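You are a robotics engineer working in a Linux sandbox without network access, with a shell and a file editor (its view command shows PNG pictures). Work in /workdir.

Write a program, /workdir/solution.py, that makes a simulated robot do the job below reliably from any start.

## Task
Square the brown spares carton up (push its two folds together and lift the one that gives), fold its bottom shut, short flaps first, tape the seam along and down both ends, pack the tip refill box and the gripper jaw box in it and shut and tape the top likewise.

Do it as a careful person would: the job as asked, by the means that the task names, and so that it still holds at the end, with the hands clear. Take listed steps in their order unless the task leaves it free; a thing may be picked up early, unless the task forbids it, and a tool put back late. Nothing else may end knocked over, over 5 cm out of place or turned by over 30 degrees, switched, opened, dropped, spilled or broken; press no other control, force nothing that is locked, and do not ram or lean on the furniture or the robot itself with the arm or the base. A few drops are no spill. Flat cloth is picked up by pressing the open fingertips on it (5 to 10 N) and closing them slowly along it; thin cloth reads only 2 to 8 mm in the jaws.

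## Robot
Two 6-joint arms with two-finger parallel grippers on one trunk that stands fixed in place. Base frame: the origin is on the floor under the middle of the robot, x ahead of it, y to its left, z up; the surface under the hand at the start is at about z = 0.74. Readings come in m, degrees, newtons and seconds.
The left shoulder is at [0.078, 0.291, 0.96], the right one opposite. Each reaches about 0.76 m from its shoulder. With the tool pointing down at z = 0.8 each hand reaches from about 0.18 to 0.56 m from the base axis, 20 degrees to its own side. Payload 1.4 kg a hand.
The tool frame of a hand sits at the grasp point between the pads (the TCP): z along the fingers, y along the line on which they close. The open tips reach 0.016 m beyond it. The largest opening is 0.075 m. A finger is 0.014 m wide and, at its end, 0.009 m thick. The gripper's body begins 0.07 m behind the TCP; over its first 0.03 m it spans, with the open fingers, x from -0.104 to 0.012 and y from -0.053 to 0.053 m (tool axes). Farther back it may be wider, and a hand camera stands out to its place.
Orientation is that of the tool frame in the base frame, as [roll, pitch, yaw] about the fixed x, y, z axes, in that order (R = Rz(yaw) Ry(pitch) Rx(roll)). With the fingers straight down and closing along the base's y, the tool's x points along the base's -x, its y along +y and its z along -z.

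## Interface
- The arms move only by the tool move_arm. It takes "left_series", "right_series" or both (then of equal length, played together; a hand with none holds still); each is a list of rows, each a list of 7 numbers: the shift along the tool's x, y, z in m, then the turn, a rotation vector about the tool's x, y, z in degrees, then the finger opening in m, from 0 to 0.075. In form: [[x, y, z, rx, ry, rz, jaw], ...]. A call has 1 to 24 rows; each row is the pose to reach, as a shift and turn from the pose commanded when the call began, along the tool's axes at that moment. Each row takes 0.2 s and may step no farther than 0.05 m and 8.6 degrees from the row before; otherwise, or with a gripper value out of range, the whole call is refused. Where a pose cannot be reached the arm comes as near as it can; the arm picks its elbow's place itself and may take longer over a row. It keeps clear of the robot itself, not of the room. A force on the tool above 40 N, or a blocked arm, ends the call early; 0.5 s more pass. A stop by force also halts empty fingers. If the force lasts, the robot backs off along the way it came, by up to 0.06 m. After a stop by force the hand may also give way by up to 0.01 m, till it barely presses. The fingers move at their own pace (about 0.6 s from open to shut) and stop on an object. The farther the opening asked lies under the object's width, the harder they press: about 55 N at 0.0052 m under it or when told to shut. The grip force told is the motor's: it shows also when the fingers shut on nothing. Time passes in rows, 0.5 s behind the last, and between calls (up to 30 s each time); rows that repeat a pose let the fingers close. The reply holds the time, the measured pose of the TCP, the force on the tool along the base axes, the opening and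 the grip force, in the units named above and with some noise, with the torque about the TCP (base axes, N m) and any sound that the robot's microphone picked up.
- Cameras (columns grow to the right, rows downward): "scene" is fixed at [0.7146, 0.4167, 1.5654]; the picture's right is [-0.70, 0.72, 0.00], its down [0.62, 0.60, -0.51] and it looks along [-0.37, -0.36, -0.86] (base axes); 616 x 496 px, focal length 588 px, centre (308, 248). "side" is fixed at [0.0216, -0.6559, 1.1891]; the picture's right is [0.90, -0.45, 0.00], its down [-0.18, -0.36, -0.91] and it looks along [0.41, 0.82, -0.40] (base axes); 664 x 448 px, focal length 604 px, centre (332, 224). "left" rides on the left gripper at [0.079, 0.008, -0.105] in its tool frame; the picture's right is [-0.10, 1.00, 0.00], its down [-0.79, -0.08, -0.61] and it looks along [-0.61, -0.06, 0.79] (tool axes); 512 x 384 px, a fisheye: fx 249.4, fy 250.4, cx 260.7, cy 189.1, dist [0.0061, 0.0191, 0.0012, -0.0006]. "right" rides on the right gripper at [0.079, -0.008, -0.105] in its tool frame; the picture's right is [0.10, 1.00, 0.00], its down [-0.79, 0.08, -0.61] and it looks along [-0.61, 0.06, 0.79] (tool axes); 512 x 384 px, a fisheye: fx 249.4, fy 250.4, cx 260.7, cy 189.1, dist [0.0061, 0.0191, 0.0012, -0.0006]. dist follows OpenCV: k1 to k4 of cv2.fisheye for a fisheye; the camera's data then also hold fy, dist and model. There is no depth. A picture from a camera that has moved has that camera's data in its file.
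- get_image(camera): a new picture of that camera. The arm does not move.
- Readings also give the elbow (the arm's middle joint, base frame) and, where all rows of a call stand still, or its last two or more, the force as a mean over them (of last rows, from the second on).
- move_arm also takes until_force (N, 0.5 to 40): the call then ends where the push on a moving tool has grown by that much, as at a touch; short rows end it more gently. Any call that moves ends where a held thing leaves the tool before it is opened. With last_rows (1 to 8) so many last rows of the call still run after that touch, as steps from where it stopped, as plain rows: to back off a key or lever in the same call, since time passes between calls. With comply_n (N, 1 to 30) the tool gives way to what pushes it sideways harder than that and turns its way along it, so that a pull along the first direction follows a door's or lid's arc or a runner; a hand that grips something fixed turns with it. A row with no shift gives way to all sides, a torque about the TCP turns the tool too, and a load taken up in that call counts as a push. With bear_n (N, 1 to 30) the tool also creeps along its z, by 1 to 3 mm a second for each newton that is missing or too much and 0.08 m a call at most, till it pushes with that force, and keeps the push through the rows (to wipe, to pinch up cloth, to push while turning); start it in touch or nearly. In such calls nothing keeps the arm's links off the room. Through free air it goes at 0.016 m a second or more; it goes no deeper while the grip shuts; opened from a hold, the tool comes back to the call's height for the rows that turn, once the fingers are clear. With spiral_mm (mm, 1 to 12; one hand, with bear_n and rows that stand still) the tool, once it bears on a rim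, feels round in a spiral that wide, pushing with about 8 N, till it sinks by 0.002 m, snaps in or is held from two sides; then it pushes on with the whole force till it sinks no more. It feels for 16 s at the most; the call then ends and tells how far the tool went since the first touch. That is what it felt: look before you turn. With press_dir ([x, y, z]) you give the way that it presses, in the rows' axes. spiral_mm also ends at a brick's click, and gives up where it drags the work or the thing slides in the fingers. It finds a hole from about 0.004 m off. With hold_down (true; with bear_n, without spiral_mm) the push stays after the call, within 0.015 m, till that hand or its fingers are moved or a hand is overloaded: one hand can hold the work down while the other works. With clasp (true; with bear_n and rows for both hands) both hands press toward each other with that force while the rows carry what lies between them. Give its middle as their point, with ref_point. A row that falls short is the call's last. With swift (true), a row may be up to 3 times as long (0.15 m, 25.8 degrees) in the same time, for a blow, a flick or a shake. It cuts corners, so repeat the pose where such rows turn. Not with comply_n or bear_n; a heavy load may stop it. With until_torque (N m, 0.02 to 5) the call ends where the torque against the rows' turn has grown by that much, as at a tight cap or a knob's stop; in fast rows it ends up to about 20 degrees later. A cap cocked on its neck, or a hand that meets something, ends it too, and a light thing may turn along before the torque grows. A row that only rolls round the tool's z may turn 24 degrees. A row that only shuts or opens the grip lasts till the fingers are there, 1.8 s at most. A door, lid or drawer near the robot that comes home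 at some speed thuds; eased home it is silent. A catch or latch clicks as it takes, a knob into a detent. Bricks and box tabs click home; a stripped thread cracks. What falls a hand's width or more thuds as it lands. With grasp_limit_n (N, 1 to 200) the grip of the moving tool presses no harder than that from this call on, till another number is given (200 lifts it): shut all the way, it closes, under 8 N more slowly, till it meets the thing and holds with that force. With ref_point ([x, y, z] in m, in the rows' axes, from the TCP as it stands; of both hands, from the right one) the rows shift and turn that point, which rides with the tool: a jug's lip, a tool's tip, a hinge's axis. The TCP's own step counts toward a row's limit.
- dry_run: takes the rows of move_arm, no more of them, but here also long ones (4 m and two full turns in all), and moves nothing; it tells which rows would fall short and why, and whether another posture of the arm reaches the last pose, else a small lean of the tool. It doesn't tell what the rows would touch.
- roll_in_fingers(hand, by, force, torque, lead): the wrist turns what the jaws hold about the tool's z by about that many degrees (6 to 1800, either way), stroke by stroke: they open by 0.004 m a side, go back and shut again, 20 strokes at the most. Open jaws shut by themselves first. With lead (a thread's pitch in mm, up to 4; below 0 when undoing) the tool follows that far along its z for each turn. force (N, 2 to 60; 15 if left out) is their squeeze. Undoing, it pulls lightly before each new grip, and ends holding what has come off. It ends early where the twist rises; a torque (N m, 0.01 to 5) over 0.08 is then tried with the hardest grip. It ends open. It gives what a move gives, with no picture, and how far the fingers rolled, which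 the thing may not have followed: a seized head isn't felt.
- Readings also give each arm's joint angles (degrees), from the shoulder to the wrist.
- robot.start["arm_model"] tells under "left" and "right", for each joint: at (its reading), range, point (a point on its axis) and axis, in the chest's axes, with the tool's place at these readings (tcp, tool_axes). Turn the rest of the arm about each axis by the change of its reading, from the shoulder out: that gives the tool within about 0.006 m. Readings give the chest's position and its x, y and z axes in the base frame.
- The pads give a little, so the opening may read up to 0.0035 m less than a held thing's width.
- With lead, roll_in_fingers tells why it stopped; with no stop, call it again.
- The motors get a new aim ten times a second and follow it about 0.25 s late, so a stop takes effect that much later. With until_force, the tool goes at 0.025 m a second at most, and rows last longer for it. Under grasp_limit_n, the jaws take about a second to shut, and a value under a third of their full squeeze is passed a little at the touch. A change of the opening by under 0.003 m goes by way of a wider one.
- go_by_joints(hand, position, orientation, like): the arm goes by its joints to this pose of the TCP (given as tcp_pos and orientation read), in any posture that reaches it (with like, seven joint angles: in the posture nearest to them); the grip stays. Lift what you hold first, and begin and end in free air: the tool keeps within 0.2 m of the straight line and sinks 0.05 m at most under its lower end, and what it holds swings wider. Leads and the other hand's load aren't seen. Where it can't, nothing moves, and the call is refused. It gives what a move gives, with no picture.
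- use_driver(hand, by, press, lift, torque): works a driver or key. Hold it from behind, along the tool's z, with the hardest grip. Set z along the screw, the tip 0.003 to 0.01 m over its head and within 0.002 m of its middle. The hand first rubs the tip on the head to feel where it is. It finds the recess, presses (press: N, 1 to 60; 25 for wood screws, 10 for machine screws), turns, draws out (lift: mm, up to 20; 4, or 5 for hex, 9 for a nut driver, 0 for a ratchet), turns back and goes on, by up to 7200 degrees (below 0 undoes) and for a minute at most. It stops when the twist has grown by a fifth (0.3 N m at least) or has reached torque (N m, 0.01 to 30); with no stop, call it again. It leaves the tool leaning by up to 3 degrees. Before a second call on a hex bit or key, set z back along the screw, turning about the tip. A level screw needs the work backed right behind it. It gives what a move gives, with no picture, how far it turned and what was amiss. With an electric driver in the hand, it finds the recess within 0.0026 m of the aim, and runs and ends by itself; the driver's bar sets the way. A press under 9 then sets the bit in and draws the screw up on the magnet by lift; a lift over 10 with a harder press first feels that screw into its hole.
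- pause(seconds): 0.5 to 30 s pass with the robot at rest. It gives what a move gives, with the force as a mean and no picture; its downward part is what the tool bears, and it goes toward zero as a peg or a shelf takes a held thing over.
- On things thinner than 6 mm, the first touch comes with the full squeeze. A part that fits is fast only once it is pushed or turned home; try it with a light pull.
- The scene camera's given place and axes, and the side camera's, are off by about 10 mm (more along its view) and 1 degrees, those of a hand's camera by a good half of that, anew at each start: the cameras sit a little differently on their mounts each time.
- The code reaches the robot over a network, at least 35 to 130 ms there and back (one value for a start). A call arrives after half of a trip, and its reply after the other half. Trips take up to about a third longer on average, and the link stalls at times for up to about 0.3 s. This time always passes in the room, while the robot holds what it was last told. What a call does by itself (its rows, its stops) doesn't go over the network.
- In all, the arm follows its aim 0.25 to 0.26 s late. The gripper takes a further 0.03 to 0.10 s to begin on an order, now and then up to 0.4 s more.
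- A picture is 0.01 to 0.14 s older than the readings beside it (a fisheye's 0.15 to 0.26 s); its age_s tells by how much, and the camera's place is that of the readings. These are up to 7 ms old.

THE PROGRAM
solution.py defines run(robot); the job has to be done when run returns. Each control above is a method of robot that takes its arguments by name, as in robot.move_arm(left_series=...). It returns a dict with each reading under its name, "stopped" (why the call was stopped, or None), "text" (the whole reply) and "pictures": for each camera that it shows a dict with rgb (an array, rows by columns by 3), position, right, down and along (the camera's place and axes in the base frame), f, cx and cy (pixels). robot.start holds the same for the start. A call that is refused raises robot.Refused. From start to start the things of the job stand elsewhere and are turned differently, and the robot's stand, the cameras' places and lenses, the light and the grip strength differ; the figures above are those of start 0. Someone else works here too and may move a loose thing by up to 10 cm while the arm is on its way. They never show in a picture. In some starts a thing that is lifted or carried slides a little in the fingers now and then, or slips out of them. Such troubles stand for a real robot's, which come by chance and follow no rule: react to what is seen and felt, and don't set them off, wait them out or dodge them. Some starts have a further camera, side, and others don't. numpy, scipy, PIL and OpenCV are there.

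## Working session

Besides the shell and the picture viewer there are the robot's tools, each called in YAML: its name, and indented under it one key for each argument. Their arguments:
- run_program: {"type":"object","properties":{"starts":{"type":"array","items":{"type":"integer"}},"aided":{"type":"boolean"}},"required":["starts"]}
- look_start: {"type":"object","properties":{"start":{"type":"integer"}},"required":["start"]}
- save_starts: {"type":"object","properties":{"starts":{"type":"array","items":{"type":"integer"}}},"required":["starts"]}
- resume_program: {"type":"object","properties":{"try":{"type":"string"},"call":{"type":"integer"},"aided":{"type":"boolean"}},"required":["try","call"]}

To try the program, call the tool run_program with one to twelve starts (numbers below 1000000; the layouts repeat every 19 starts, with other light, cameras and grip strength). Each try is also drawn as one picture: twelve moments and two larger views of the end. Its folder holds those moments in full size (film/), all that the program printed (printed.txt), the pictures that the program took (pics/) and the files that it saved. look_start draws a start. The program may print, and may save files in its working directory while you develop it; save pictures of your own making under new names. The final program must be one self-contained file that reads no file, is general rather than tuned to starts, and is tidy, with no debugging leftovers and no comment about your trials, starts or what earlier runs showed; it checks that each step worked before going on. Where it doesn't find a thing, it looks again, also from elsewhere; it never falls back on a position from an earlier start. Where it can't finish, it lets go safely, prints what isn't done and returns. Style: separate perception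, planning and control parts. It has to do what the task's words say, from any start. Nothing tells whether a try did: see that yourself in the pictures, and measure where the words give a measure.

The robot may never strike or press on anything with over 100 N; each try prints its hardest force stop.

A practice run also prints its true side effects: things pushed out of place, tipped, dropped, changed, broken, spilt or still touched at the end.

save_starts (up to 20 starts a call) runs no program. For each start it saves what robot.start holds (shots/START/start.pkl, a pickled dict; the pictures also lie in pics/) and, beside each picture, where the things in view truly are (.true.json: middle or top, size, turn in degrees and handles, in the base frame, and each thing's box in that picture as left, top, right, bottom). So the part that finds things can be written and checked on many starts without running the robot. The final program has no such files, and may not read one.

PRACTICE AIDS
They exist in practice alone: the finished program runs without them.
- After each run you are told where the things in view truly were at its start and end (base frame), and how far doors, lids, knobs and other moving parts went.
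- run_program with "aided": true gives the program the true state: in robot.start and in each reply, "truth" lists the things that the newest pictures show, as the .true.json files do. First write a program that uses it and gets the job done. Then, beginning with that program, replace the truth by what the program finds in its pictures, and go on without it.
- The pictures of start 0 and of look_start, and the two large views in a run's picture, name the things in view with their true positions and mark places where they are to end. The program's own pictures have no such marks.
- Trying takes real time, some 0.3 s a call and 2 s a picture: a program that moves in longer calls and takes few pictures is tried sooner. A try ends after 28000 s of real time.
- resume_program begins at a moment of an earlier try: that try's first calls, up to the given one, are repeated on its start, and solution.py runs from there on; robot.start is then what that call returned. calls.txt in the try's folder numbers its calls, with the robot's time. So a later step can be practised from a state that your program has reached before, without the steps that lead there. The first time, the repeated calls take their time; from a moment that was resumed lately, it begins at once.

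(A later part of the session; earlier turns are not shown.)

```bash
cd /workdir; sed -n 420,660p s/f_job.py
```

```text
            return [pinching(between(start, end, share), hand, height, jaw, wall + share * (91 - wall)) for hand in HANDS]

        self.approach(*aims(0, 0.05, 0.055))
        self.expect(self.carton.at(goal, angles={'wall': 90}))
        rig.move(*aims(0, 0, 0.055), speed=0.08)
        rig.move(*aims(0, 0, 0), rows=5)
        rig.move_both([aims(share, 0.003, 0) for share in (0.3, 0.6, 1)], speed=0.06, turn=3)
        rig.move(*aims(1, 0, 0.05), rows=4)
        rig.move(*aims(1, 0.05, 0.05))
        self.find(CARTON)

    def turn_over(self):
        self.stand(-1)
        self.things[CARTON] = self.carton.renamed()

    # -------------------------------------------------------------------------------------- shutting an end

    def close_end(self):
        if not self.strip_laid:
            self.fold_flaps()
            self.tape()
        if self.arms['right'].load or self.packed and not near(self.things[GUN].T, self.gun_home.T, 0.045, 25):
            self.stow_gun()
        self.check_tape()

    def fold_flaps(self):
        if self.carton.flap('front') < 25 and min(map(self.carton.flap, HANDS)) < 70:
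            self.set_square()
            self.fold_short_flaps()
        place = taping_place([self.things[LEAFLET]] if LEAFLET in self.things else [])
        for _ in range(3):
            if self.carton.flap('back') < 25 and not near(self.carton.T, place, 0.011, 3):
                self.swing(place)
        self.bring(place, 0.02, 5)
        if self.carton.flap('front') < 40:
            self.bend_front_flap()
        if self.carton.flap('back') < 40:
            self.bend_back_flap()

    def fold_short_flaps(self):
        """Folds the short flaps far in, since they spring back by two fifths; boxes inside stop the left one early."""
        rim, rig = self.carton.rim(), self.rig
        first = {hand: self.carton.flap(hand) for hand in HANDS}
        last = {'left': 140 if self.packed else 165, 'right': 165}

        def aims(angle, push=0, gap=0.0):
            return [on_short_flap(rim, hand, np.clip(angle, first[hand], last[hand]), push, gap) for hand in HANDS]

        start = int(min(first.values()))
        self.approach(*aims(start, 0, 0.03))
        self.expect(*(self.carton.folded(left=left, right=right) for left, right in (
            (0.6 * last['left'], 97), (50, 97), (90, 50), (50, 50))))
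        rig.move(*aims(start), speed=0.05)
        rig.move_both([aims(angle, 2) for angle in range(start + 15, 151, 15)] + [aims(160, 3), aims(165, 5)], speed=0.05)
        rig.pause(5)
        rig.move_both([aims(120), aims(90), aims(70), aims(70, 0, 0.03)], speed=0.08)
        if min(map(self.find(CARTON).flap, HANDS)) < 70:
            raise Interrupted('a short flap sprang back')

    def bend_front_flap(self):
        """Folds the front flap down once, while the left hand steadies the carton and keeps the short flap under."""
        rim, rig, first = self.carton.rim(), self.rig, self.carton.flap('front')
        angles = np.linspace(first, 88, 7)

        def steady(pull=0):
            return astride_back_flap(rim, 0.0475, 0.003, 0.053, pull)

        self.approach(astride_back_flap(rim, 0.058, 0.10, 0.065), on_long_flap(rim, 'front', first, gap=0.03))
        self.expect(self.carton.folded(front=51), self.carton.folded(front=25))
        rig.move(astride_back_flap(rim, 0.058, 0.003, 0.065), on_long_flap(rim, 'front', first, gap=0.02), speed=0.08)
        rig.settle(*HANDS)
        rig.move(steady(), on_long_flap(rim, 'front', first), speed=0.04)
        rig.move([steady(6 * cos(a)) for a in angles], [on_long_flap(rim, 'front', a, 6) for a in angles], speed=0.04)
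        rig.pause(4)
        rig.move([steady(1), steady()], [on_long_flap(rim, 'front', *place) for place in ((70, 3), (50, 0), (45, 0, 0.02))],
                 speed=0.06)
        rig.move([astride_back_flap(rim, 0.055, height, 0.065) for height in (0.003, 0.095)])
        if self.find(CARTON).flap('front') < 40:
            raise Interrupted('the front flap sprang back')

    def bend_back_flap(self):
        rim, rig, first = self.carton.rim(), self.rig, self.carton.flap('back')
        angles = np.linspace(first, 88, 7)
        self.approach(on_long_flap(rim, 'back', first, gap=0.02), against_front_wall(rim, 0.02))
        self.expect(self.carton.folded(back=51), self.carton.folded(back=25))
        rig.move(on_long_flap(rim, 'back', first), against_front_wall(rim, 0), speed=0.04)
        rig.move([on_long_flap(rim, 'back', a, 6) for a in angles], [against_front_wall(rim, 0, 6 * cos(a)) for a in angles],
                 speed=0.04)
        rig.pause(4)
        rig.move([on_long_flap(rim, 'back', *place) for place in ((70, 3), (50, 0), (45, 0, 0.03))],
                 [against_front_wall(rim, *place) for place in ((0, 1), (0, 0), (0.04, 0))], speed=0.06)
        if self.find(CARTON).flap('back') < 40:
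            raise Interrupted('the back flap sprang back')

    def on_seam(self, along, height, lean, forward=0.0, upward=0.0):
        """The right hand's aim for a place of the gun's roller and a force on it."""
        rim, grasp = self.carton.rim(), self.arms['right'].load.grasp
        return Aim(gun_on_seam(rim, along, height, lean) @ grasp, upward * Z - forward * rim[:3, 0], at=inv(grasp)[:3, 3])

    def measure_grasp(self, hand, pictures):
        """Corrects the pose of what a hand holds by what the pictures show."""
        arm = self.arms[hand]
        others = self.others(arm.load.name)
        seen, verdict = locate(pictures, [self.things[arm.load.name]], others)
        if verdict == 'seen':
            arm.load = arm.load._replace(grasp=inv(seen.T) @ arm.T)

    def tape(self):
        """Holds the long flaps shut and lays one strip up the right wall, along the seam and down the left wall."""
        rig, gun = self.rig, self.on_seam
        if not self.arms['right'].load:
            self.gun_home = self.gun_home or self.things[GUN]
            self.pick('right', self.things[GUN], gun_grasp())
        rig.travel(self.space(), right=gun(0.145, 0.04, -8))
        rig.move(right=gun(0.145, 0.03, -8), speed=0.04)
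        pictures = self.view({'left': self.carton.rim()[:3, 3] + [0.05, -0.04, 0]})
        self.measure_grasp('right', [*pictures, self.cameras.take('right')])
        rim = self.find(CARTON, ['left'], pictures).rim()
        self.approach(on_both_flaps(rim, 50, height=0.03), None)
        self.expect(self.carton.folded(front=90, back=90))
        rig.move([on_both_flaps(rim, angle, 15 * sin(angle) * (angle > 50)) for angle in range(50, 91, 10)], speed=0.04)
        self.confirm(CARTON, ('scene', 'left'))
        rim, wall = self.carton.rim(), LONG / 2 + BOARD + ROLLER
        rig.heard()
        rig.move(right=[gun(0.138, -0.01, -8), gun(0.135, -0.054, -8)], speed=0.06)
        rig.move(right=[gun(wall, -0.053, -8), gun(wall, -0.05, -8, 5.5)], speed=0.04, hold=3)
        rig.move(right=gun(wall, -0.012, -8, 5.5, 1), speed=0.03)
        rig.move(right=[gun(wall, -0.008, -8, 2, 1), gun(wall, 0.02, -8, 0, 1), gun(0.10, 0.02, -8),
                        gun(0.098, ROLLER, -8, 1, -8), gun(0.03, ROLLER, -8, 1.5, -8)], speed=0.04)
        held = self.arms['left'].aim
        rig.move(Aim(), speed=0.04)
        rig.move([shifted(held, rim[:3, :3] @ step) for step in ([-0.01, 0, 0.03], [-0.03, 0.08, 0.03])])
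        rig.move(beside_seam(rim, -0.04, 0.09, 0.025), by_joints=True)
        rig.move(right=[gun(-0.04, ROLLER, 18, 1.5, -8), gun(-0.09, ROLLER, 47, 1.5, -8)], speed=0.04)
        rig.move([beside_seam(rim, 0.01, 0.04, 0.015), beside_seam(rim, 0.01, 0.02)], speed=0.08)
        rig.move(beside_seam(rim, 0.01, 0.02, press=15), speed=0.04)
        rig.move(right=[gun(-0.105, ROLLER, 47, 1.5, -7), gun(-0.108, ROLLER, 47, 1, -1), gun(-0.13, 0.01, 47, 1),
                        gun(-0.13, -0.014, 47), gun(-wall, -0.014, 47), gun(-wall, -0.014, 47, -5.5)], speed=0.04, hold=2)
        rig.move(right=gun(-wall, -0.052, 47, -5.5, -1), speed=0.03)
        rig.heard()
        for lean in (38, 30, 20):
            rig.move(right=gun(-wall, -0.052, lean, -4), speed=0.04)
            if 'snap' in rig.heard():
                break
        self.strip_laid = True
        rig.move(right=[gun(-wall, -0.052, lean), gun(-0.138, -0.048, lean)], speed=0.04)
        rig.move([Aim(), shifted(self.arms['left'].aim, [-0.01, 0.01, 0.02])], speed=0.06)
        rig.travel(self.space(), at_rest('left'))
        rig.move(right=[gun(-0.138, 0.04, lean), gun(-0.05, 0.07, 0)], speed=0.1)

    def stow_gun(self):
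        """Lays the gun where it was, or, while there is work to do, as near as leaves room for that."""
        if not self.arms['right'].load:
            self.pick('right', self.things[GUN], gun_grasp())
        self.put('right', self.free_place(self.gun_home, gun_grasp(), [] if self.packed else [(WORK_AREA, 0)]))

    def check_tape(self):
        carton = self.find(CARTON)
        self.strip_laid = False
        if min(carton.flap('front'), carton.flap('back')) < 80:
            raise Interrupted('the tape does not hold the flaps shut')

    # -------------------------------------------------------------------------------------- packing

    def splay(self):
        """Bends the short flaps outward, to make way for the hands."""
        rim, rig = self.carton.rim(), self.rig

        def aims(*place, **more):
            return [in_short_flap(rim, hand, *place, **more) for hand in HANDS]

        self.approach(*aims(0, gap=0.012, height=0.05))
        self.expect(self.carton.folded(left=-26, right=-26))
        rig.move(*aims(0, gap=0.012))
        rig.move_both([aims(angle, 3) for angle in (10, 25, 40, 55)], speed=0.04)
        rig.pause(4)
        rig.move_both([aims(25), aims(0), aims(0, height=0.06)], speed=0.06)
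        if max(map(self.find(CARTON).flap, HANDS)) > -12:
            raise Interrupted('a short flap sprang back')

    def pack(self, name, along, across, tilt):
        """Lays a box along one long wall; it goes in tilted, so that the hand keeps clear of that wall."""
        self.bring(FOLDING_PLACE)
        if max(map(self.carton.flap, HANDS)) > -12:
            self.splay()
        hand, rig = self.hand_for(name), self.rig
        arm = self.arms[hand]
        rig.travel(self.space(), **{OTHER[hand]: at_rest(OTHER[hand])})
        if not arm.load:
            space = self.space(name)
            if packing_grasp(arm, self.things[name], along, space)[0] < 3:
                self.shift(name, [], lambda place: packing_grasp(arm, place, along, space)[0] > 10)
            self.pick(hand, *packing_grasp(arm, self.things[name], along, space)[1:])

        def inside(share, height, lean=0.0):
            pitch = np.interp(height, (0.12, 0.19), (0, 12))
            return in_carton(self.carton, self.things[name], hand, along, share * across, height, lean * tilt, pitch)

        rig.travel(self.space(), **{hand: inside(0.3, 0.2) @ arm.load.grasp})
        self.measure_grasp(hand, [self.cameras.take(camera) for camera in ('scene', hand)])
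        self.confirm(CARTON, ('scene', hand))
        grasp = arm.load.grasp
        rig.move(**{hand: [inside(0.3, 0.19) @ grasp, inside(0.4, 0.12, 0.3) @ grasp]}, speed=0.06)
        rig.settle(hand)
        rig.move(**{hand: [inside(0.75, 0.05, 1) @ grasp, inside(1, 0.002, 1) @ grasp]}, speed=0.04)
        self.things[name] = self.things[name].at(inside(1, 0))
        self.release(hand, self.things[name].size[1] + 0.006)
        self.expect(self.carton)
        rig.move(**{hand: [inside(0.75, 0.03, 1) @ grasp, inside(0.2, 0.10) @ grasp, inside(0, 0.17) @ grasp]}, speed=0.06)
        self.packed.append(name)
        self.cameras.take(hand)
        self.find(CARTON)

    # -------------------------------------------------------------------------------------- giving up

    def let_go(self):
        """Sets down what the hands hold and takes them away, as far as that can be done."""
        try:
            self.back_off()
            for hand, arm in self.arms.items():
                if arm.load:
                    thing = self.things[arm.load.name]
                    lying = self.gun_home if thing.name == GUN else thing.at(
                        level(thing.T[:3, 3], yaw_of(thing.T)), resting=True)
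                    self.put(hand, self.free_place(lying, arm.load.grasp, []))
            self.withdraw()
        except (Interrupted, Failed) as reason:
            print(f'The hands could not be cleared: {reason}.')


def run(robot):
    job = Job(robot)
    steps = job.steps()
    for number, (_, step) in enumerate(steps):
        try:
            job.attempt(step)
        except Failed as reason:
            job.let_go()
            print(f'Gave up: {reason}. Not done: {"; ".join(text for text, _ in steps[number:])}.')
            return
    print('The carton is packed, shut and taped.')
```

```bash
cd /workdir; cat s/d_planning.py
```

```text
# ======================================================================================================
# Planning
# ======================================================================================================

WORK_AREA = np.array([(0.2, -0.28), (0.6, -0.335), (0.6, 0.325), (0.2, 0.29)])    # the hands sweep it low
PARKING = ((0.22, 0.7), (-0.65, 0.55))      # where things may be set aside
UNSEEN = [(block(0.4, 1.0, 0.58), pose(p=[0.73, 0, TABLE])), (block(0.9, 2.0, 0.14), pose(p=[0.6, 0, TABLE]))]
FLAT_PLACE = level([0.355, 0.07, TABLE], -90)
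FOLDING_PLACE = level([0.355, 0, TABLE], -90)
TAPING_PLACES = [level([x, y, TABLE], yaw) for x, y, yaw in ((0.42, -0.035, -33), (0.41, -0.035, -34), (0.405, -0.035, -37))]
RELAXED = np.array([0, 10, 110, 30, 90, 0.0])
SIGHT_LINE = rot(Y, 20)                     # turns the line that a hand's camera sees best along onto the tool's z
CAMERA = np.array([0.079, 0, -0.105])


class Aim:
    """A tool pose (None: stay), the force to exert there at a point in tool axes, and the jaws' opening."""

    def __init__(self, T=None, force=NONE, jaw=None, at=0.012 * Z):
        self.T, self.force, self.jaw, self.at = T, np.asarray(force, float), jaw, at


# ------------------------------------------------------------------------------------------ free ways

class Space:
    """The boxes that an arm has to keep off."""

    def __init__(self, solids):
        solids = [*solids, *ROBOT_STAND[:2], TABLE_TOP]
        self.R = np.array([T[:3, :3] for _, T in solids])
        self.p = np.array([T[:3, 3] for _, T in solids])
        self.half = np.array([solid.half for solid, _ in solids])

    def gaps(self, spheres):
        """For each box, how far the nearest of the spheres is from it."""
        beyond = abs((spheres[None, :, :3] - self.p[:, None]) @ self.R) - self.half[:, None]
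        return (length(np.maximum(beyond, 0)) + np.minimum(beyond.max(axis=2), 0) - spheres[:, 3]).min(axis=1)


def solids_of(things):
    return [solid for thing in things for solid in thing.solids()]


def gap_between(these, those):
    return (length(these[:, None, :3] - those[None, :, :3]) - these[:, 3:] - those[:, 3]).min()


def route(arm, other, goal, space, clearance=0.025):
    """A way by the joints to a pose. Gives how much clearance it lacks at its worst, and its poses."""
    kinematics, obstacle = arm.kinematics, other.spheres(other.q_aim, whole=True)

    def room(q):
        spheres = arm.spheres(q)
        return np.r_[space.gaps(spheres), gap_between(spheres, obstacle)]

    start, end = arm.q_aim, kinematics.solve(goal, arm.q_aim)[0]
    room_at_start, room_at_end = room(start), room(end)

    def lack(way, limit):
        worst = 0.0
        for a, b in zip(way, way[1:]):
            for q in np.linspace(a, b, int(abs(b - a).max() / 4) + 2)[1:]:
                near_ends = np.minimum(room_at_start + 0.001 * abs(q - start).max(),
                                       room_at_end + 0.001 * abs(q - end).max())
                worst = max(worst, (np.minimum(clearance, near_ends - 0.004) - room(q)).max())
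                if worst >= limit:
                    return worst
        return worst

    chance, best = np.random.default_rng(0), (lack([start, end], 1), [])
    for attempt in range(120):
        if best[0] <= 0:
            break
        vias = []
        for share in ([0.5], [0.15, 0.85])[attempt % 2]:
            T = kinematics.forward(start + (end - start) * np.clip(share + 0.2 * chance.normal(), 0, 1))
            detour = (0.04 * SIDE[arm.name] * Y + 0.1 * Z + 0.06 * chance.normal(size=3)) * min(1, 0.25 + attempt / 40)
            via = kinematics.inverse(shifted(T, detour), start + (end - start) * share, 12)[0]
            vias.append(np.clip(via, kinematics.low + 8, kinematics.high - 8))
        best = min(best, (lack([start, *vias, end], best[0]), vias), key=lambda tried: tried[0])
    return best[0], [kinematics.forward(q) for q in best[1]] + [goal]


def comfort(arm, poses, space=None, jaw=0.0):
    """A measure in degrees of how easily an arm takes some poses in turn; below 0 it can't."""
    q, worst = RELAXED, np.inf
    for k, T in enumerate(poses):
        q, miss = arm.kinematics.inverse(T, q, 25) if k else arm.kinematics.solve(T, q)
        worst = min(worst, arm.kinematics.ease(q, miss))
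        if space and worst > 0:
            worst = min(worst, 2000 * space.gaps(arm.kinematics.spheres(q, jaw)[:-UPPER_ARM]).min())
    return worst


# ------------------------------------------------------------------------------------------ viewpoints

def gaze(target, azimuth, elevation, distance, roll):
    """The tool pose from which the hand's camera looks at a point."""
    away = rot(Z, azimuth) @ rot(Y, -elevation) @ X
    R = axes(-away, -Z) @ rot(Z, roll) @ SIGHT_LINE
    return pose(R, target + distance * away - R @ CAMERA)


def viewpoints(arm, target, space, scene_camera):
    """Poses from which a hand sees a point; first those in which the arm leaves the scene camera's view free."""
    marks = target + np.array(list(product((-0.1, 0, 0.1), (-0.13, 0, 0.13), (-0.03, 0.05))))
    outer = target[1] * SIDE[arm.name] > 0.15
    found = []
    for azimuth, elevation in ((180, 62), (150, 55), (180, 50), (150, 42), (-150, 50), (125, 55)) if outer else (
            (105, 45), (130, 45), (80, 42), (150, 55), (105, 30), (130, 30), (150, 35)):
        for roll in (0, 45, -45, 90):
            T = gaze(target, azimuth * SIDE[arm.name], elevation, 0.42, roll * SIDE[arm.name])
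            q, miss = arm.kinematics.inverse(T, RELAXED, 20)
            spheres = arm.kinematics.spheres(q, JAW_OPEN)
            if arm.kinematics.ease(q, miss) > 8 and space.gaps(spheres[:-UPPER_ARM]).min() > 0.04:
                hidden = nearest_sphere(spheres * [1, 1, 1, 1.4], scene_camera, unit(marks - scene_camera))
                found.append(((hidden < length(marks - scene_camera)).mean() + 0.03 * len(found), T))
                break
    return [T for _, T in sorted(found, key=lambda view: view[0])]


def at_rest(hand):
    return Aim(slanted([0.3, 0.3 * SIDE[hand], 1.0], Y * SIDE[hand], 10))


def calibration_poses(arm, other, target, space, count=9):
    """Poses from which a hand sees the flat carton, with its joints as differently bent as can be."""
    chance, side, postures = np.random.default_rng(1), SIDE[arm.name], []
    obstacle = other.spheres(other.q_aim, whole=True)
    for _ in range(250):
        azimuth, elevation, distance, roll = chance.uniform((50, 35, 0.27, -110), (200, 88, 0.38, 110))
        q, miss = arm.kinematics.inverse(gaze(target, azimuth * side, elevation, distance, roll), RELAXED, 12)
        spheres = arm.kinematics.spheres(q, JAW_OPEN)
        if (arm.kinematics.ease(q, miss) > 10 and space.gaps(spheres[:-UPPER_ARM]).min() > 0.025
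                and gap_between(spheres, obstacle) > 0.08):
            postures.append(q)
    chosen = [arm.q_aim]
    for _ in range(min(count, len(postures))):
        chosen.append(max(postures, key=lambda q: length((q - chosen) * [1.5, 1.5, 1.5, 1, 1, 0.6]).min()))
    tour = [chosen.pop(0)]
    while chosen:
        tour.append(chosen.pop(int(abs(chosen - tour[-1]).max(axis=1).argmin())))
    return [arm.kinematics.forward(q) for q in tour[1:]]


# ------------------------------------------------------------------------------------------ grasps

def fingertips(point, z, x, reach=0.010):
    """The tool pose that puts the spot this far beyond the TCP on a point."""
    R = axes(z, x)
    return pose(R, np.asarray(point) - reach * R[:, 2])


def slanted(point, out, tilt):
    """Fingertips on a point, with the hand leaning toward out and its camera outermost."""
    return fingertips(point, -unit(out) * sin(tilt) - Z * cos(tilt), unit(out))


def gun_grasp():
    """The tool's pose in the gun's axes: on the handle close behind the roll, leaning back from it."""
    return pose(axes(-Z * cos(12) - HANDLE_WAY * sin(12), -HANDLE_WAY), HANDLE - 0.041 * HANDLE_WAY - 0.001 * Z)


def box_grasp(box, pitch, along=0.0, roll=0):
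    """The tool's pose in a box's axes: across it at its top, with the hand's camera toward the box's +x."""
    return pose(rot(X, roll) @ rot(Y, pitch) @ np.diag([1, -1, -1]), [along, 0, box.size[2] / 2 - 0.002])


def turned_round(box):
    return box.at(box.T @ level(NONE, 180))


def packing_grasp(arm, box, place, space):
    """The most comfortable grasp with which the hand fits in the carton while the box is at this place along it."""
    choices = []
    for candidate, pitch in product((box, turned_round(box)), (0, 10, 20)):
        grasp = box_grasp(box, pitch, 0.003 - 0.0017 * pitch + SIDE[arm.name] * place)
        T = candidate.T @ grasp
        ease = comfort(arm, [shifted(T, 0.07 * Z), T], space, JAW_OPEN)
        choices.append((min(ease, 20) - 0.3 * pitch, candidate, grasp))
    return max(choices, key=lambda choice: choice[0])


def moving_grasp(arm, box, space):
    """The most comfortable of all grasps, for setting a box elsewhere."""
    choices = []
    for candidate, pitch, along, roll in product((box, turned_round(box)), (-20, 0, 20, 40), (0, 0.03), (0, 15, -15)):
        grasp = box_grasp(box, pitch, along, roll)
        T = candidate.T @ grasp
        ease = comfort(arm, [shifted(T, 0.06 * Z), T], space, JAW_OPEN)
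        choices.append((min(ease, 20) - 0.05 * abs(pitch) - 100 * along - 0.4 * abs(roll), candidate, grasp))
    return max(choices, key=lambda choice: choice[0])


def footprint(*things):
    return cv2.convexHull(np.float32(np.vstack([thing.corners()[:, :2] for thing in things])))[:, 0]


def clearance(these, those):
    """About how far two convex polygons are apart; below 0 they overlap."""
    gaps = []
    for a, b in ((these, those), (those, these)):
        sides = unit(np.roll(a, -1, axis=0) - a)
        normals = np.c_[sides[:, 1], -sides[:, 0]]
        gaps.append(((b @ normals.T).min(axis=0) - (a @ normals.T).max(axis=0)).max())
    return max(gaps)


def parking_places(thing, taken, turns):
    """The thing at free places of the table, clear of the polygons taken; the nearest come first."""
    (near, far), (right, left) = PARKING
    steps = product(np.arange(-0.3, 0.31, 0.02), np.arange(-0.36, 0.37, 0.02), turns)
    for x, y, turn in sorted(steps, key=lambda step: np.hypot(*step[:2]) + 0.0005 * abs(step[2])):
        moved = thing.nudged({'x': x, 'y': y, 'yaw': turn})
        shape = footprint(moved)
        if ((shape > (near, right)) & (shape < (far, left))).all() and all(
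                clearance(shape, polygon) > gap for polygon, gap in taken):
            yield moved


# ------------------------------------------------------------------------------------------ the carton

def edge_on(footing, hand, along, height, tilt, across=0.0):
    """Shut fingers that lean out along the lying carton, with their inner edge at a place of its footing."""
    inward = SIDE[hand] * X
    middle = np.array([along, across, height]) - FINGER_THICK * (inward * cos(tilt) + Z * sin(tilt))
    return footing @ fingertips(middle, inward * sin(tilt) - Z * cos(tilt), -Y, FINGER_END)


def dragging(footing, height, press=0, across=0.0):
    """Both hands on the flat carton."""
    return [Aim(edge_on(footing, hand, along, height, 15, across), -press * Z, 0)
            for hand, along in zip(HANDS, (-0.03, 0.17))]


def rolling(carton, goal, forward):
    """Plans a quarter roll away from the robot, with the carton clasped by its short walls.

    The hands take it near its middle, forward of it by so much. Gives a function that tells the hands' aims
    for an angle, a height over the table, a gap to the walls and a squeeze, and the carton as it ends.
    """
    middle = np.mean([T[:3, 3] for _, T in carton.solids()], axis=0)
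    start = level(middle, yaw_of(carton.T)) @ pose(p=-forward * Y)
    corners, held = apply(inv(start), carton.corners()), inv(start) @ carton.T
    end = goal @ pose(p=-held[2, 3] * Y)

    def aims(angle, height, gap=0.0, squeeze=0):
        frame = between(start, end, angle / 90)
        frame[2, 3] = TABLE + 0.002 + height - (corners @ rot(X, -angle).T)[:, 2].min()
        frame = frame @ pose(rot(X, 52 - angle))
        return [Aim(frame @ slanted(-side * X * (0.116 + gap), -side * X, 48) @ pose(rot(Z, -135 * side)),
                    side * squeeze * frame[:3, 0], 0) for side in SIDE.values()]

    return aims, carton.at(end @ pose(rot(X, -90)) @ held)


def carrying(arms, carton, goal):
    """Plans to clasp the standing carton high on two walls and set it down at a goal.

    Gives a function that tells the hands' aims for a share of the way, a height, a gap and a squeeze.
    """
    start = carton.rim()
    end = shifted(goal, (start[2, 3] - TABLE) * Z)
    axis = 0 if abs(wrapped(yaw_of(start) + 90)) < 45 else 1
    space = Space(carton.solids())

    def aim(hand, style, share, height=0.0, gap=0.0, squeeze=0):
        frame = between(start, end, share)
        out = frame[:3, axis] * np.sign(start[1, axis]) * SIDE[hand]
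        point = frame[:3, 3] + out * ((LONG, WIDE)[axis] / 2 + 0.011 + gap) + Z * (height - 0.018)
        return Aim(slanted(point, rot(Z, style[0]) @ out, 48) @ pose(rot(Z, style[1])), -squeeze * out, 0)

    def ease(hand, style):
        return min(comfort(arms[hand], [aim(hand, style, share, 0.02, 0.02).T for share in (0, 1)]) - 15,
                   comfort(arms[hand], [aim(hand, style, 0, 0, 0.006).T], space))

    styles = list(product((-50, -35, -20, 0, 20, 35, 50), (-135, -90, -45, 45, 90, 135, 180)))
    best = {hand: max(styles, key=lambda style: ease(hand, style)) for hand in HANDS}
    return lambda *place, **more: [aim(hand, best[hand], *place, **more) for hand in HANDS]


def flap_axes(inward, angle):
    """The direction along a flap at this angle, and that out of its outer face."""
    return Z * cos(angle) + inward * sin(angle), Z * sin(angle) - inward * cos(angle)


def on_short_flap(rim, hand, angle, push=0, gap=0.0):
    """Shut fingers on the outside of the short flap on a hand's side."""
    inward = SIDE[hand] * X
    along, out = flap_axes(inward, angle)
    point = -inward * LONG / 2 - Z * BOARD + along * (0.058 - 0.00004 * angle) + out * (BOARD + 0.005 + gap)
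    tilt = np.interp(angle, (-30, 0, 90, 150), (60, 55, 40, 20))
    return Aim(rim @ slanted(point, -inward, tilt), -push * rim[:3, :3] @ out, 0)


def in_short_flap(rim, hand, angle, push=0, gap=0.0, height=0.0):
    """Shut fingers on the inside of the short flap on a hand's side, which is bent out by this angle."""
    inward = SIDE[hand] * X
    along, out = flap_axes(inward, -angle)
    point = -inward * (LONG / 2 - (FINGER_THICK + gap) * cos(angle)) + along * 0.055
    point = point + Z * (0.004 * sin(angle) - BOARD + height)
    return Aim(rim @ fingertips(point, -Z, -Y, 0.012), push * rim[:3, :3] @ out, 0)


def on_long_flap(rim, wall, angle, push=0, gap=0.0, radius=0.052):
    """Shut fingers on the outside of a long flap: the right hand's on the front one, the left hand's on the back one."""
    inward, place, lean, tilt, thick = {'front': (Y, -0.055, -Y, 57, 0.006),
                                        'back': (-Y, -0.03, 0.9 * Y - X, 50, 0.006 + 0.004 * cos(angle))}[wall]
    along, out = flap_axes(inward, angle)
    point = X * place - inward * WIDE / 2 + along * radius + out * (BOARD + thick + gap)
    return Aim(rim @ slanted(point, lean, tilt), -push * rim[:3, :3] @ out, 0)


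def astride_back_flap(rim, across, height, jaw, pull=0):
    """The left hand with a finger on either side of the back flap; the inner one keeps the short flap down."""
    return Aim(rim @ slanted([-0.06, across, height], -X, 50), -pull * rim[:3, 1], jaw)


def against_front_wall(rim, gap, push=0):
    return Aim(rim @ slanted([-0.03, -0.08 - gap, -0.012], -Y, 57), push * rim[:3, 1], 0)


def pinching(rim, hand, height, jaw, wall=90):
    """The left hand round the upright back flap, or the right hand round the front flap."""
    side = SIDE[hand]
    point = side * np.array([WIDE / 2 * cos(wall) - 0.04, WIDE / 2 * sin(wall) + BOARD / 2, 0]) + Z * (0.048 + height)
    return Aim(rim @ slanted(point, -side * X, 35), jaw=jaw)


def on_both_flaps(rim, angle, press=0, height=0.0):
    """The left hand with a finger on either long flap."""
    along, out = flap_axes(-Y, angle)
    finger = Y * WIDE / 2 + 0.047 * along + out * [0, 0.008, 0.009]
    return Aim(rim @ slanted([-0.06, 0, finger[2] + height], -X, 25), -press * Z, 2 * finger[1] - FINGER_THICK)


def beside_seam(rim, along, across, height=0.0, press=0):
    """The left hand on the shut back flap, out of the tape gun's way."""
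    point = [along, across, BOARD + 0.008 + height]
    return Aim(rim @ fingertips(point, 0.2 * X - 0.6 * Y - Z, rot(Z, -30) @ -X, 0.012), -press * Z, 0)


def gun_on_seam(rim, along, height, lean):
    """The gun with its roller over the seam, leading toward the left wall; its handle leans that way."""
    return rim @ pose(rot(Y, -lean) @ np.column_stack([X, Z, -Y]), [along, 0, BOARD + height])


def taping_place(leaflets):
    """The first of some handy places at which the gun keeps clear of the leaflet, or else the clearest."""
    def gap(place):
        spheres = placed_spheres(gun_on_seam(shifted(place, 0.105 * Z), 0.135, -0.05, -8), GUN_SPHERES)
        return Space(solids_of(leaflets)).gaps(spheres)[:-3].min(initial=0.02)

    return max(TAPING_PLACES, key=gap)


def in_carton(carton, box, hand, along, across, height, tilt, pitch):
    """The pose of a box this high over the floor of the carton."""
    rise = box.size[2] / 2 * cos(tilt) + box.size[1] / 2 * abs(sin(tilt)) + height
    floor = level([*carton.T[:2, 3], TABLE + 0.0085], yaw_of(carton.T))
    return floor @ pose(rot(X, -tilt) @ rot(Z, 180 * (hand == 'left')) @ rot(Y, pitch), [along, across, rise])
```

```bash
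cd /workdir; cat s/e_control.py s/a_geometry.py
```

```text
# ======================================================================================================
# Control
# ======================================================================================================

STIFFNESS = np.array([75.0, 85, 80, 10, 12, 10])            # N m for each radian
FRICTION = np.array([0.35, 1.1, 1.0, 1.35, 1.15, 1.35])     # how far each joint trails its command
BACKLASH = np.array([0.15, 0, 0, 0.5, 0.35, 0.65])          # how far each joint trails its reading
SETTLED = np.array([0.12, 0.15, 0.15, 0.3, 0.3, 0.6])
ROW_TIME, ROW_SHIFT, ROW_TURN, ROWS = 0.2, 0.047, 8.2, 24

Load = namedtuple('Load', 'name grasp grip')


class Interrupted(Exception):
    """A motion was stopped, or something isn't as expected; the step may be tried again."""


class Arm:
    """What is known of one arm. Commands lead the aim by what the soft joints lose to friction and load."""

    def __init__(self, name, start):
        self.name = name
        self.kinematics = Kinematics(start['arm_model'][name], np.array(start['chest position']))
        self.offsets, self.load = np.zeros(6), None
        self.read(start)
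        self.jaw = JAW_OPEN
        self.forget_command()

    def read(self, reply):
        orientation = Rotation.from_euler('xyz', reply[self.name + '_orientation'], degrees=True).as_matrix()
        self.reading = pose(orientation, reply[self.name + '_tcp_pos'])
        self.q_read = self.kinematics.inverse(self.reading, np.array(reply[self.name + '_joint angles'])[JOINTS], 3)[0]
        self.width = reply[self.name + '_grip_width']

    @property
    def q(self):
        return self.q_read + self.offsets - BACKLASH * self.ways

    @property
    def T(self):
        return self.kinematics.forward(self.q)

    def forget_command(self):
        """After a stop the robot's commanded pose is the one that it reads."""
        self.ways, self.wrench, self.trim = np.zeros((3, 6))
        self.commanded, self.aim, self.q_aim = self.reading, self.T, self.q

    def set_offsets(self, offsets):
        self.q_aim, self.offsets = self.q_aim + offsets - self.offsets, offsets
        self.aim = self.kinematics.forward(self.q_aim)

    def spheres(self, q, whole=False):
        """The arm's spheres in a posture, with those of what it holds."""
        spheres = self.kinematics.spheres(q, self.jaw)[:None if whole else -UPPER_ARM]
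        if self.load is None:
            return spheres
        return np.vstack([spheres, placed_spheres(self.kinematics.forward(q) @ inv(self.load.grasp), self.load.grip.spheres)])

    def command_for(self, T, wrench):
        """Takes a new aim and gives the pose to command for it."""
        q = self.kinematics.inverse(T, self.q_aim)[0]
        self.ways = np.clip(self.ways + (q - self.q_aim) / 0.4, -1, 1)
        self.q_aim, self.aim, self.wrench = q, T, wrench
        if self.load is not None:
            lever = apply(T @ inv(self.load.grasp), self.load.grip.balance) - T[:3, 3]
            wrench = wrench + np.r_[Z, np.cross(lever, Z)] * self.load.grip.weight
        lead = np.degrees(self.kinematics.jacobian(q)[1].T @ wrench / STIFFNESS) + (FRICTION + BACKLASH) * self.ways
        q = q - self.offsets + lead + self.trim
        return self.kinematics.forward(np.clip(q, self.kinematics.low + 2, self.kinematics.high - 2))

    def error(self):
        """How far the fingertips are from their aim."""
        return apply(self.T, 0.014 * Z) - apply(self.aim, 0.014 * Z)


class Rig:
    """Moves both arms through aims."""

    def __init__(self, robot):
        self.robot, self.sounds, self.adrift = robot, '', False
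        self.arms = {hand: Arm(hand, robot.start) for hand in HANDS}

    def _take(self, reply):
        self.sounds += str(reply.get('heard', ''))
        for arm in self.arms.values():
            arm.read(reply)

    def heard(self):
        """The sounds since this was last asked."""
        sounds, self.sounds = self.sounds, ''
        return sounds

    def move(self, left=None, right=None, speed=0.15, turn=None, rows=1, hold=0, by_joints=False, **options):
        """Takes each hand through its poses or aims in step with the other; every leg lasts so many rows or more."""
        paths = {hand: [aim if isinstance(aim, Aim) else Aim(aim) for aim in (path if isinstance(path, list) else [path])]
                 for hand, path in zip(HANDS, (left, right)) if path is not None}
        turn = turn or np.clip(40 * speed, 2, 6)
        plan = {hand: [] for hand in paths}
        for i in range(max(map(len, paths.values()))):
            legs = {hand: self._leg(self.arms[hand], path[min(i, len(path) - 1)], by_joints) for hand, path in paths.items()}
            count = max(rows, *(int(np.ceil(max(shift / speed / ROW_TIME, bend / turn, change / 4) - 0.01))
                                for _, shift, bend, change in legs.values()))
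            for hand, (along, *_) in legs.items():
                arm = self.arms[hand]
                plan[hand] += [(arm.command_for(*along(k / count)), arm.jaw) for k in range(1, count + 1)]
        self._play({hand: steps + steps[-1:] * hold for hand, steps in plan.items()}, **options)

    def move_both(self, pairs, **options):
        self.move(*map(list, zip(*pairs)), **options)

    @staticmethod
    def _leg(arm, aim, by_joints):
        """A function that gives pose and wrench along the way to an aim; its length, its turn and its change of force."""
        start, first, q = arm.aim, arm.wrench, arm.q_aim
        end = start if aim.T is None else aim.T
        last = np.r_[aim.force, np.cross(end[:3, :3] @ aim.at, aim.force)]
        shift, bend = apart(start, end)
        swing = arm.kinematics.solve(end, q)[0] - q if by_joints else np.zeros(6)
        if aim.jaw is not None:
            arm.jaw = aim.jaw
        if shift > 0.004 or bend > 2:
            arm.trim = np.zeros(6)

        def along(share):
            T = arm.kinematics.forward(q + swing * share) if by_joints and share < 1 else between(start, end, share)
            return T, first + (last - first) * share

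        return along, shift, max(bend, abs(swing).max()), length((last - first)[:3])

    def _play(self, plan, **options):
        rows, before = {hand: [] for hand in plan}, {hand: self.arms[hand].commanded for hand in plan}
        for steps in zip(*plan.values()):
            spans = [apart(before[hand], T) for hand, (T, _) in zip(plan, steps)]
            count = int(max(max(shift / ROW_SHIFT, bend / ROW_TURN) for shift, bend in spans)) + 1
            for hand, (T, jaw) in zip(plan, steps):
                rows[hand] += [(between(before[hand], T, k / count), jaw) for k in range(1, count + 1)]
                before[hand] = T
        for first in range(0, max(map(len, rows.values())), ROWS):
            series = {}
            for hand in rows:
                arm, part = self.arms[hand], rows[hand][first:first + ROWS]
                series[hand + '_series'] = [[*untwist(inv(arm.commanded) @ T).tolist(), float(np.clip(jaw, 0, JAW_OPEN))]
                                            for T, jaw in part]
                arm.commanded = part[-1][0]
            reply = self.robot.move_arm(**series, **options)
            self._take(reply)
            short = max(map(float, re.findall(r'short by (\d+\.\d+) m', reply['text'])), default=0)
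            self.adrift |= 'out of reach' in reply['text']
            if reply['stopped'] or short > 0.025:
                self.adrift |= 'now the measured one' not in (reply['stopped'] or '')
                for arm in self.arms.values():
                    arm.forget_command()
                self.anchor()
                raise Interrupted(reply['stopped'] or 'a pose was out of reach')

    def anchor(self):
        """Where the commanded poses are in doubt, commands the hands' aims outright."""
        arms, self.adrift = self.arms.values() if self.adrift else (), False
        for arm in arms:
            T = arm.command_for(arm.aim, arm.wrench)
            orientation = Rotation.from_matrix(T[:3, :3]).as_euler('xyz', degrees=True)
            try:
                self._take(self.robot.go_by_joints(hand=arm.name, position=T[:3, 3].tolist(),
                                                   orientation=orientation.tolist(),
                                                   like=np.insert(arm.q_read, 2, 0).tolist()))
                arm.commanded = T
            except self.robot.Refused:
                self.adrift = True

    def settle(self, *hands):
        """Nudges free hands till they are within 2 mm of their aims."""
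        for _ in range(3):
            plan = {}
            for arm in (self.arms[hand] for hand in hands if length(self.arms[hand].error()) > 0.002):
                miss = arm.q_aim - arm.q
                off = abs(miss) > SETTLED
                arm.trim = np.where(off, np.where(np.sign(miss) * arm.ways > 0.9, arm.trim + 0.7 * miss, 0), arm.trim)
                arm.ways = np.where(off, np.sign(miss), arm.ways)
                plan[arm.name] = [(arm.command_for(arm.aim, arm.wrench), arm.jaw)]
            if plan:
                self._play(plan)

    def travel(self, space, left=None, right=None):
        """Takes the hands to their aims through free air, one after the other."""
        goals = {hand: aim if isinstance(aim, Aim) else Aim(aim) for hand, aim in zip(HANDS, (left, right))
                 if aim is not None}
        while goals:
            routes = {}
            for hand, aim in goals.items():
                arm = self.arms[hand]
                arm.jaw = arm.jaw if aim.jaw is None else aim.jaw
                routes[hand] = route(arm, self.arms[OTHER[hand]], aim.T, space)
                if routes[hand][0] <= 0:
                    break
            hand = min(routes, key=lambda name: routes[name][0])
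            del goals[hand]
            self.move(**{hand: routes[hand][1]}, speed=0.15 if self.arms[hand].load else 0.2, by_joints=True,
                      hold=int(not goals))
        self.anchor()

    def pause(self, seconds):
        self._take(self.robot.pause(seconds=seconds))
"""Squares up a flat carton, shuts and tapes its bottom, packs two boxes in it, and shuts and tapes its top.

The file has six parts: geometry, models of the robot and the things, perception, planning, control and
the job that ties them together. Lengths are in metres, angles in degrees and forces in newtons.
"""
import copy
import re
from collections import namedtuple
from functools import lru_cache
from itertools import product

import cv2
import numpy as np
from scipy.optimize import least_squares
from scipy.spatial.transform import Rotation


# ======================================================================================================
# Geometry
# ======================================================================================================

X, Y, Z = np.eye(3)
NONE = np.zeros(3)


def sin(degrees):
    return np.sin(np.radians(degrees))


def cos(degrees):
    return np.cos(np.radians(degrees))


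def length(vectors):
    return np.linalg.norm(vectors, axis=-1)


def unit(vectors):
    vectors = np.asarray(vectors, float)
    return vectors / np.maximum(length(vectors), 1e-12)[..., None]


def wrapped(degrees, period=360):
    return (degrees + period / 2) % period - period / 2


def skew(v):
    return np.array([[0, -v[2], v[1]], [v[2], 0, -v[0]], [-v[1], v[0], 0]])


def rot(axis, degrees):
    K = skew(unit(axis))
    return np.eye(3) + sin(degrees) * K + (1 - cos(degrees)) * K @ K


def rotvec(R):
    return Rotation.from_matrix(R).as_rotvec()


def axes(z, x):
    """The rotation with this z axis and its x axis as near to x as can be."""
    z = unit(z)
    x = unit(x - z * np.dot(x, z))
    return np.column_stack([x, skew(z) @ x, z])


def pose(R=np.eye(3), p=NONE):
    T = np.eye(4)
    T[:3, :3], T[:3, 3] = R, p
    return T


def level(p, yaw):
    return pose(rot(Z, yaw), p)


def inv(T):
    return pose(T[:3, :3].T, -T[:3, :3].T @ T[:3, 3])


def apply(T, points):
    return np.asarray(points) @ T[:3, :3].T + T[:3, 3]


def shifted(T, by):
    return pose(T[:3, :3], T[:3, 3] + by)


def yaw_of(T):
    return np.degrees(np.arctan2(T[1, 0], T[0, 0]))


def twist(step):
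    """The pose that a shift and a rotation vector in degrees stand for."""
    return pose(rot(step[3:], length(step[3:])), step[:3])


def untwist(T):
    return np.r_[T[:3, 3], np.degrees(rotvec(T[:3, :3]))]


def between(A, B, share):
    return A @ twist(share * untwist(inv(A) @ B))


def apart(A, B):
    """The distance and the angle between two poses."""
    step = untwist(inv(A) @ B)
    return length(step[:3]), length(step[3:])
```

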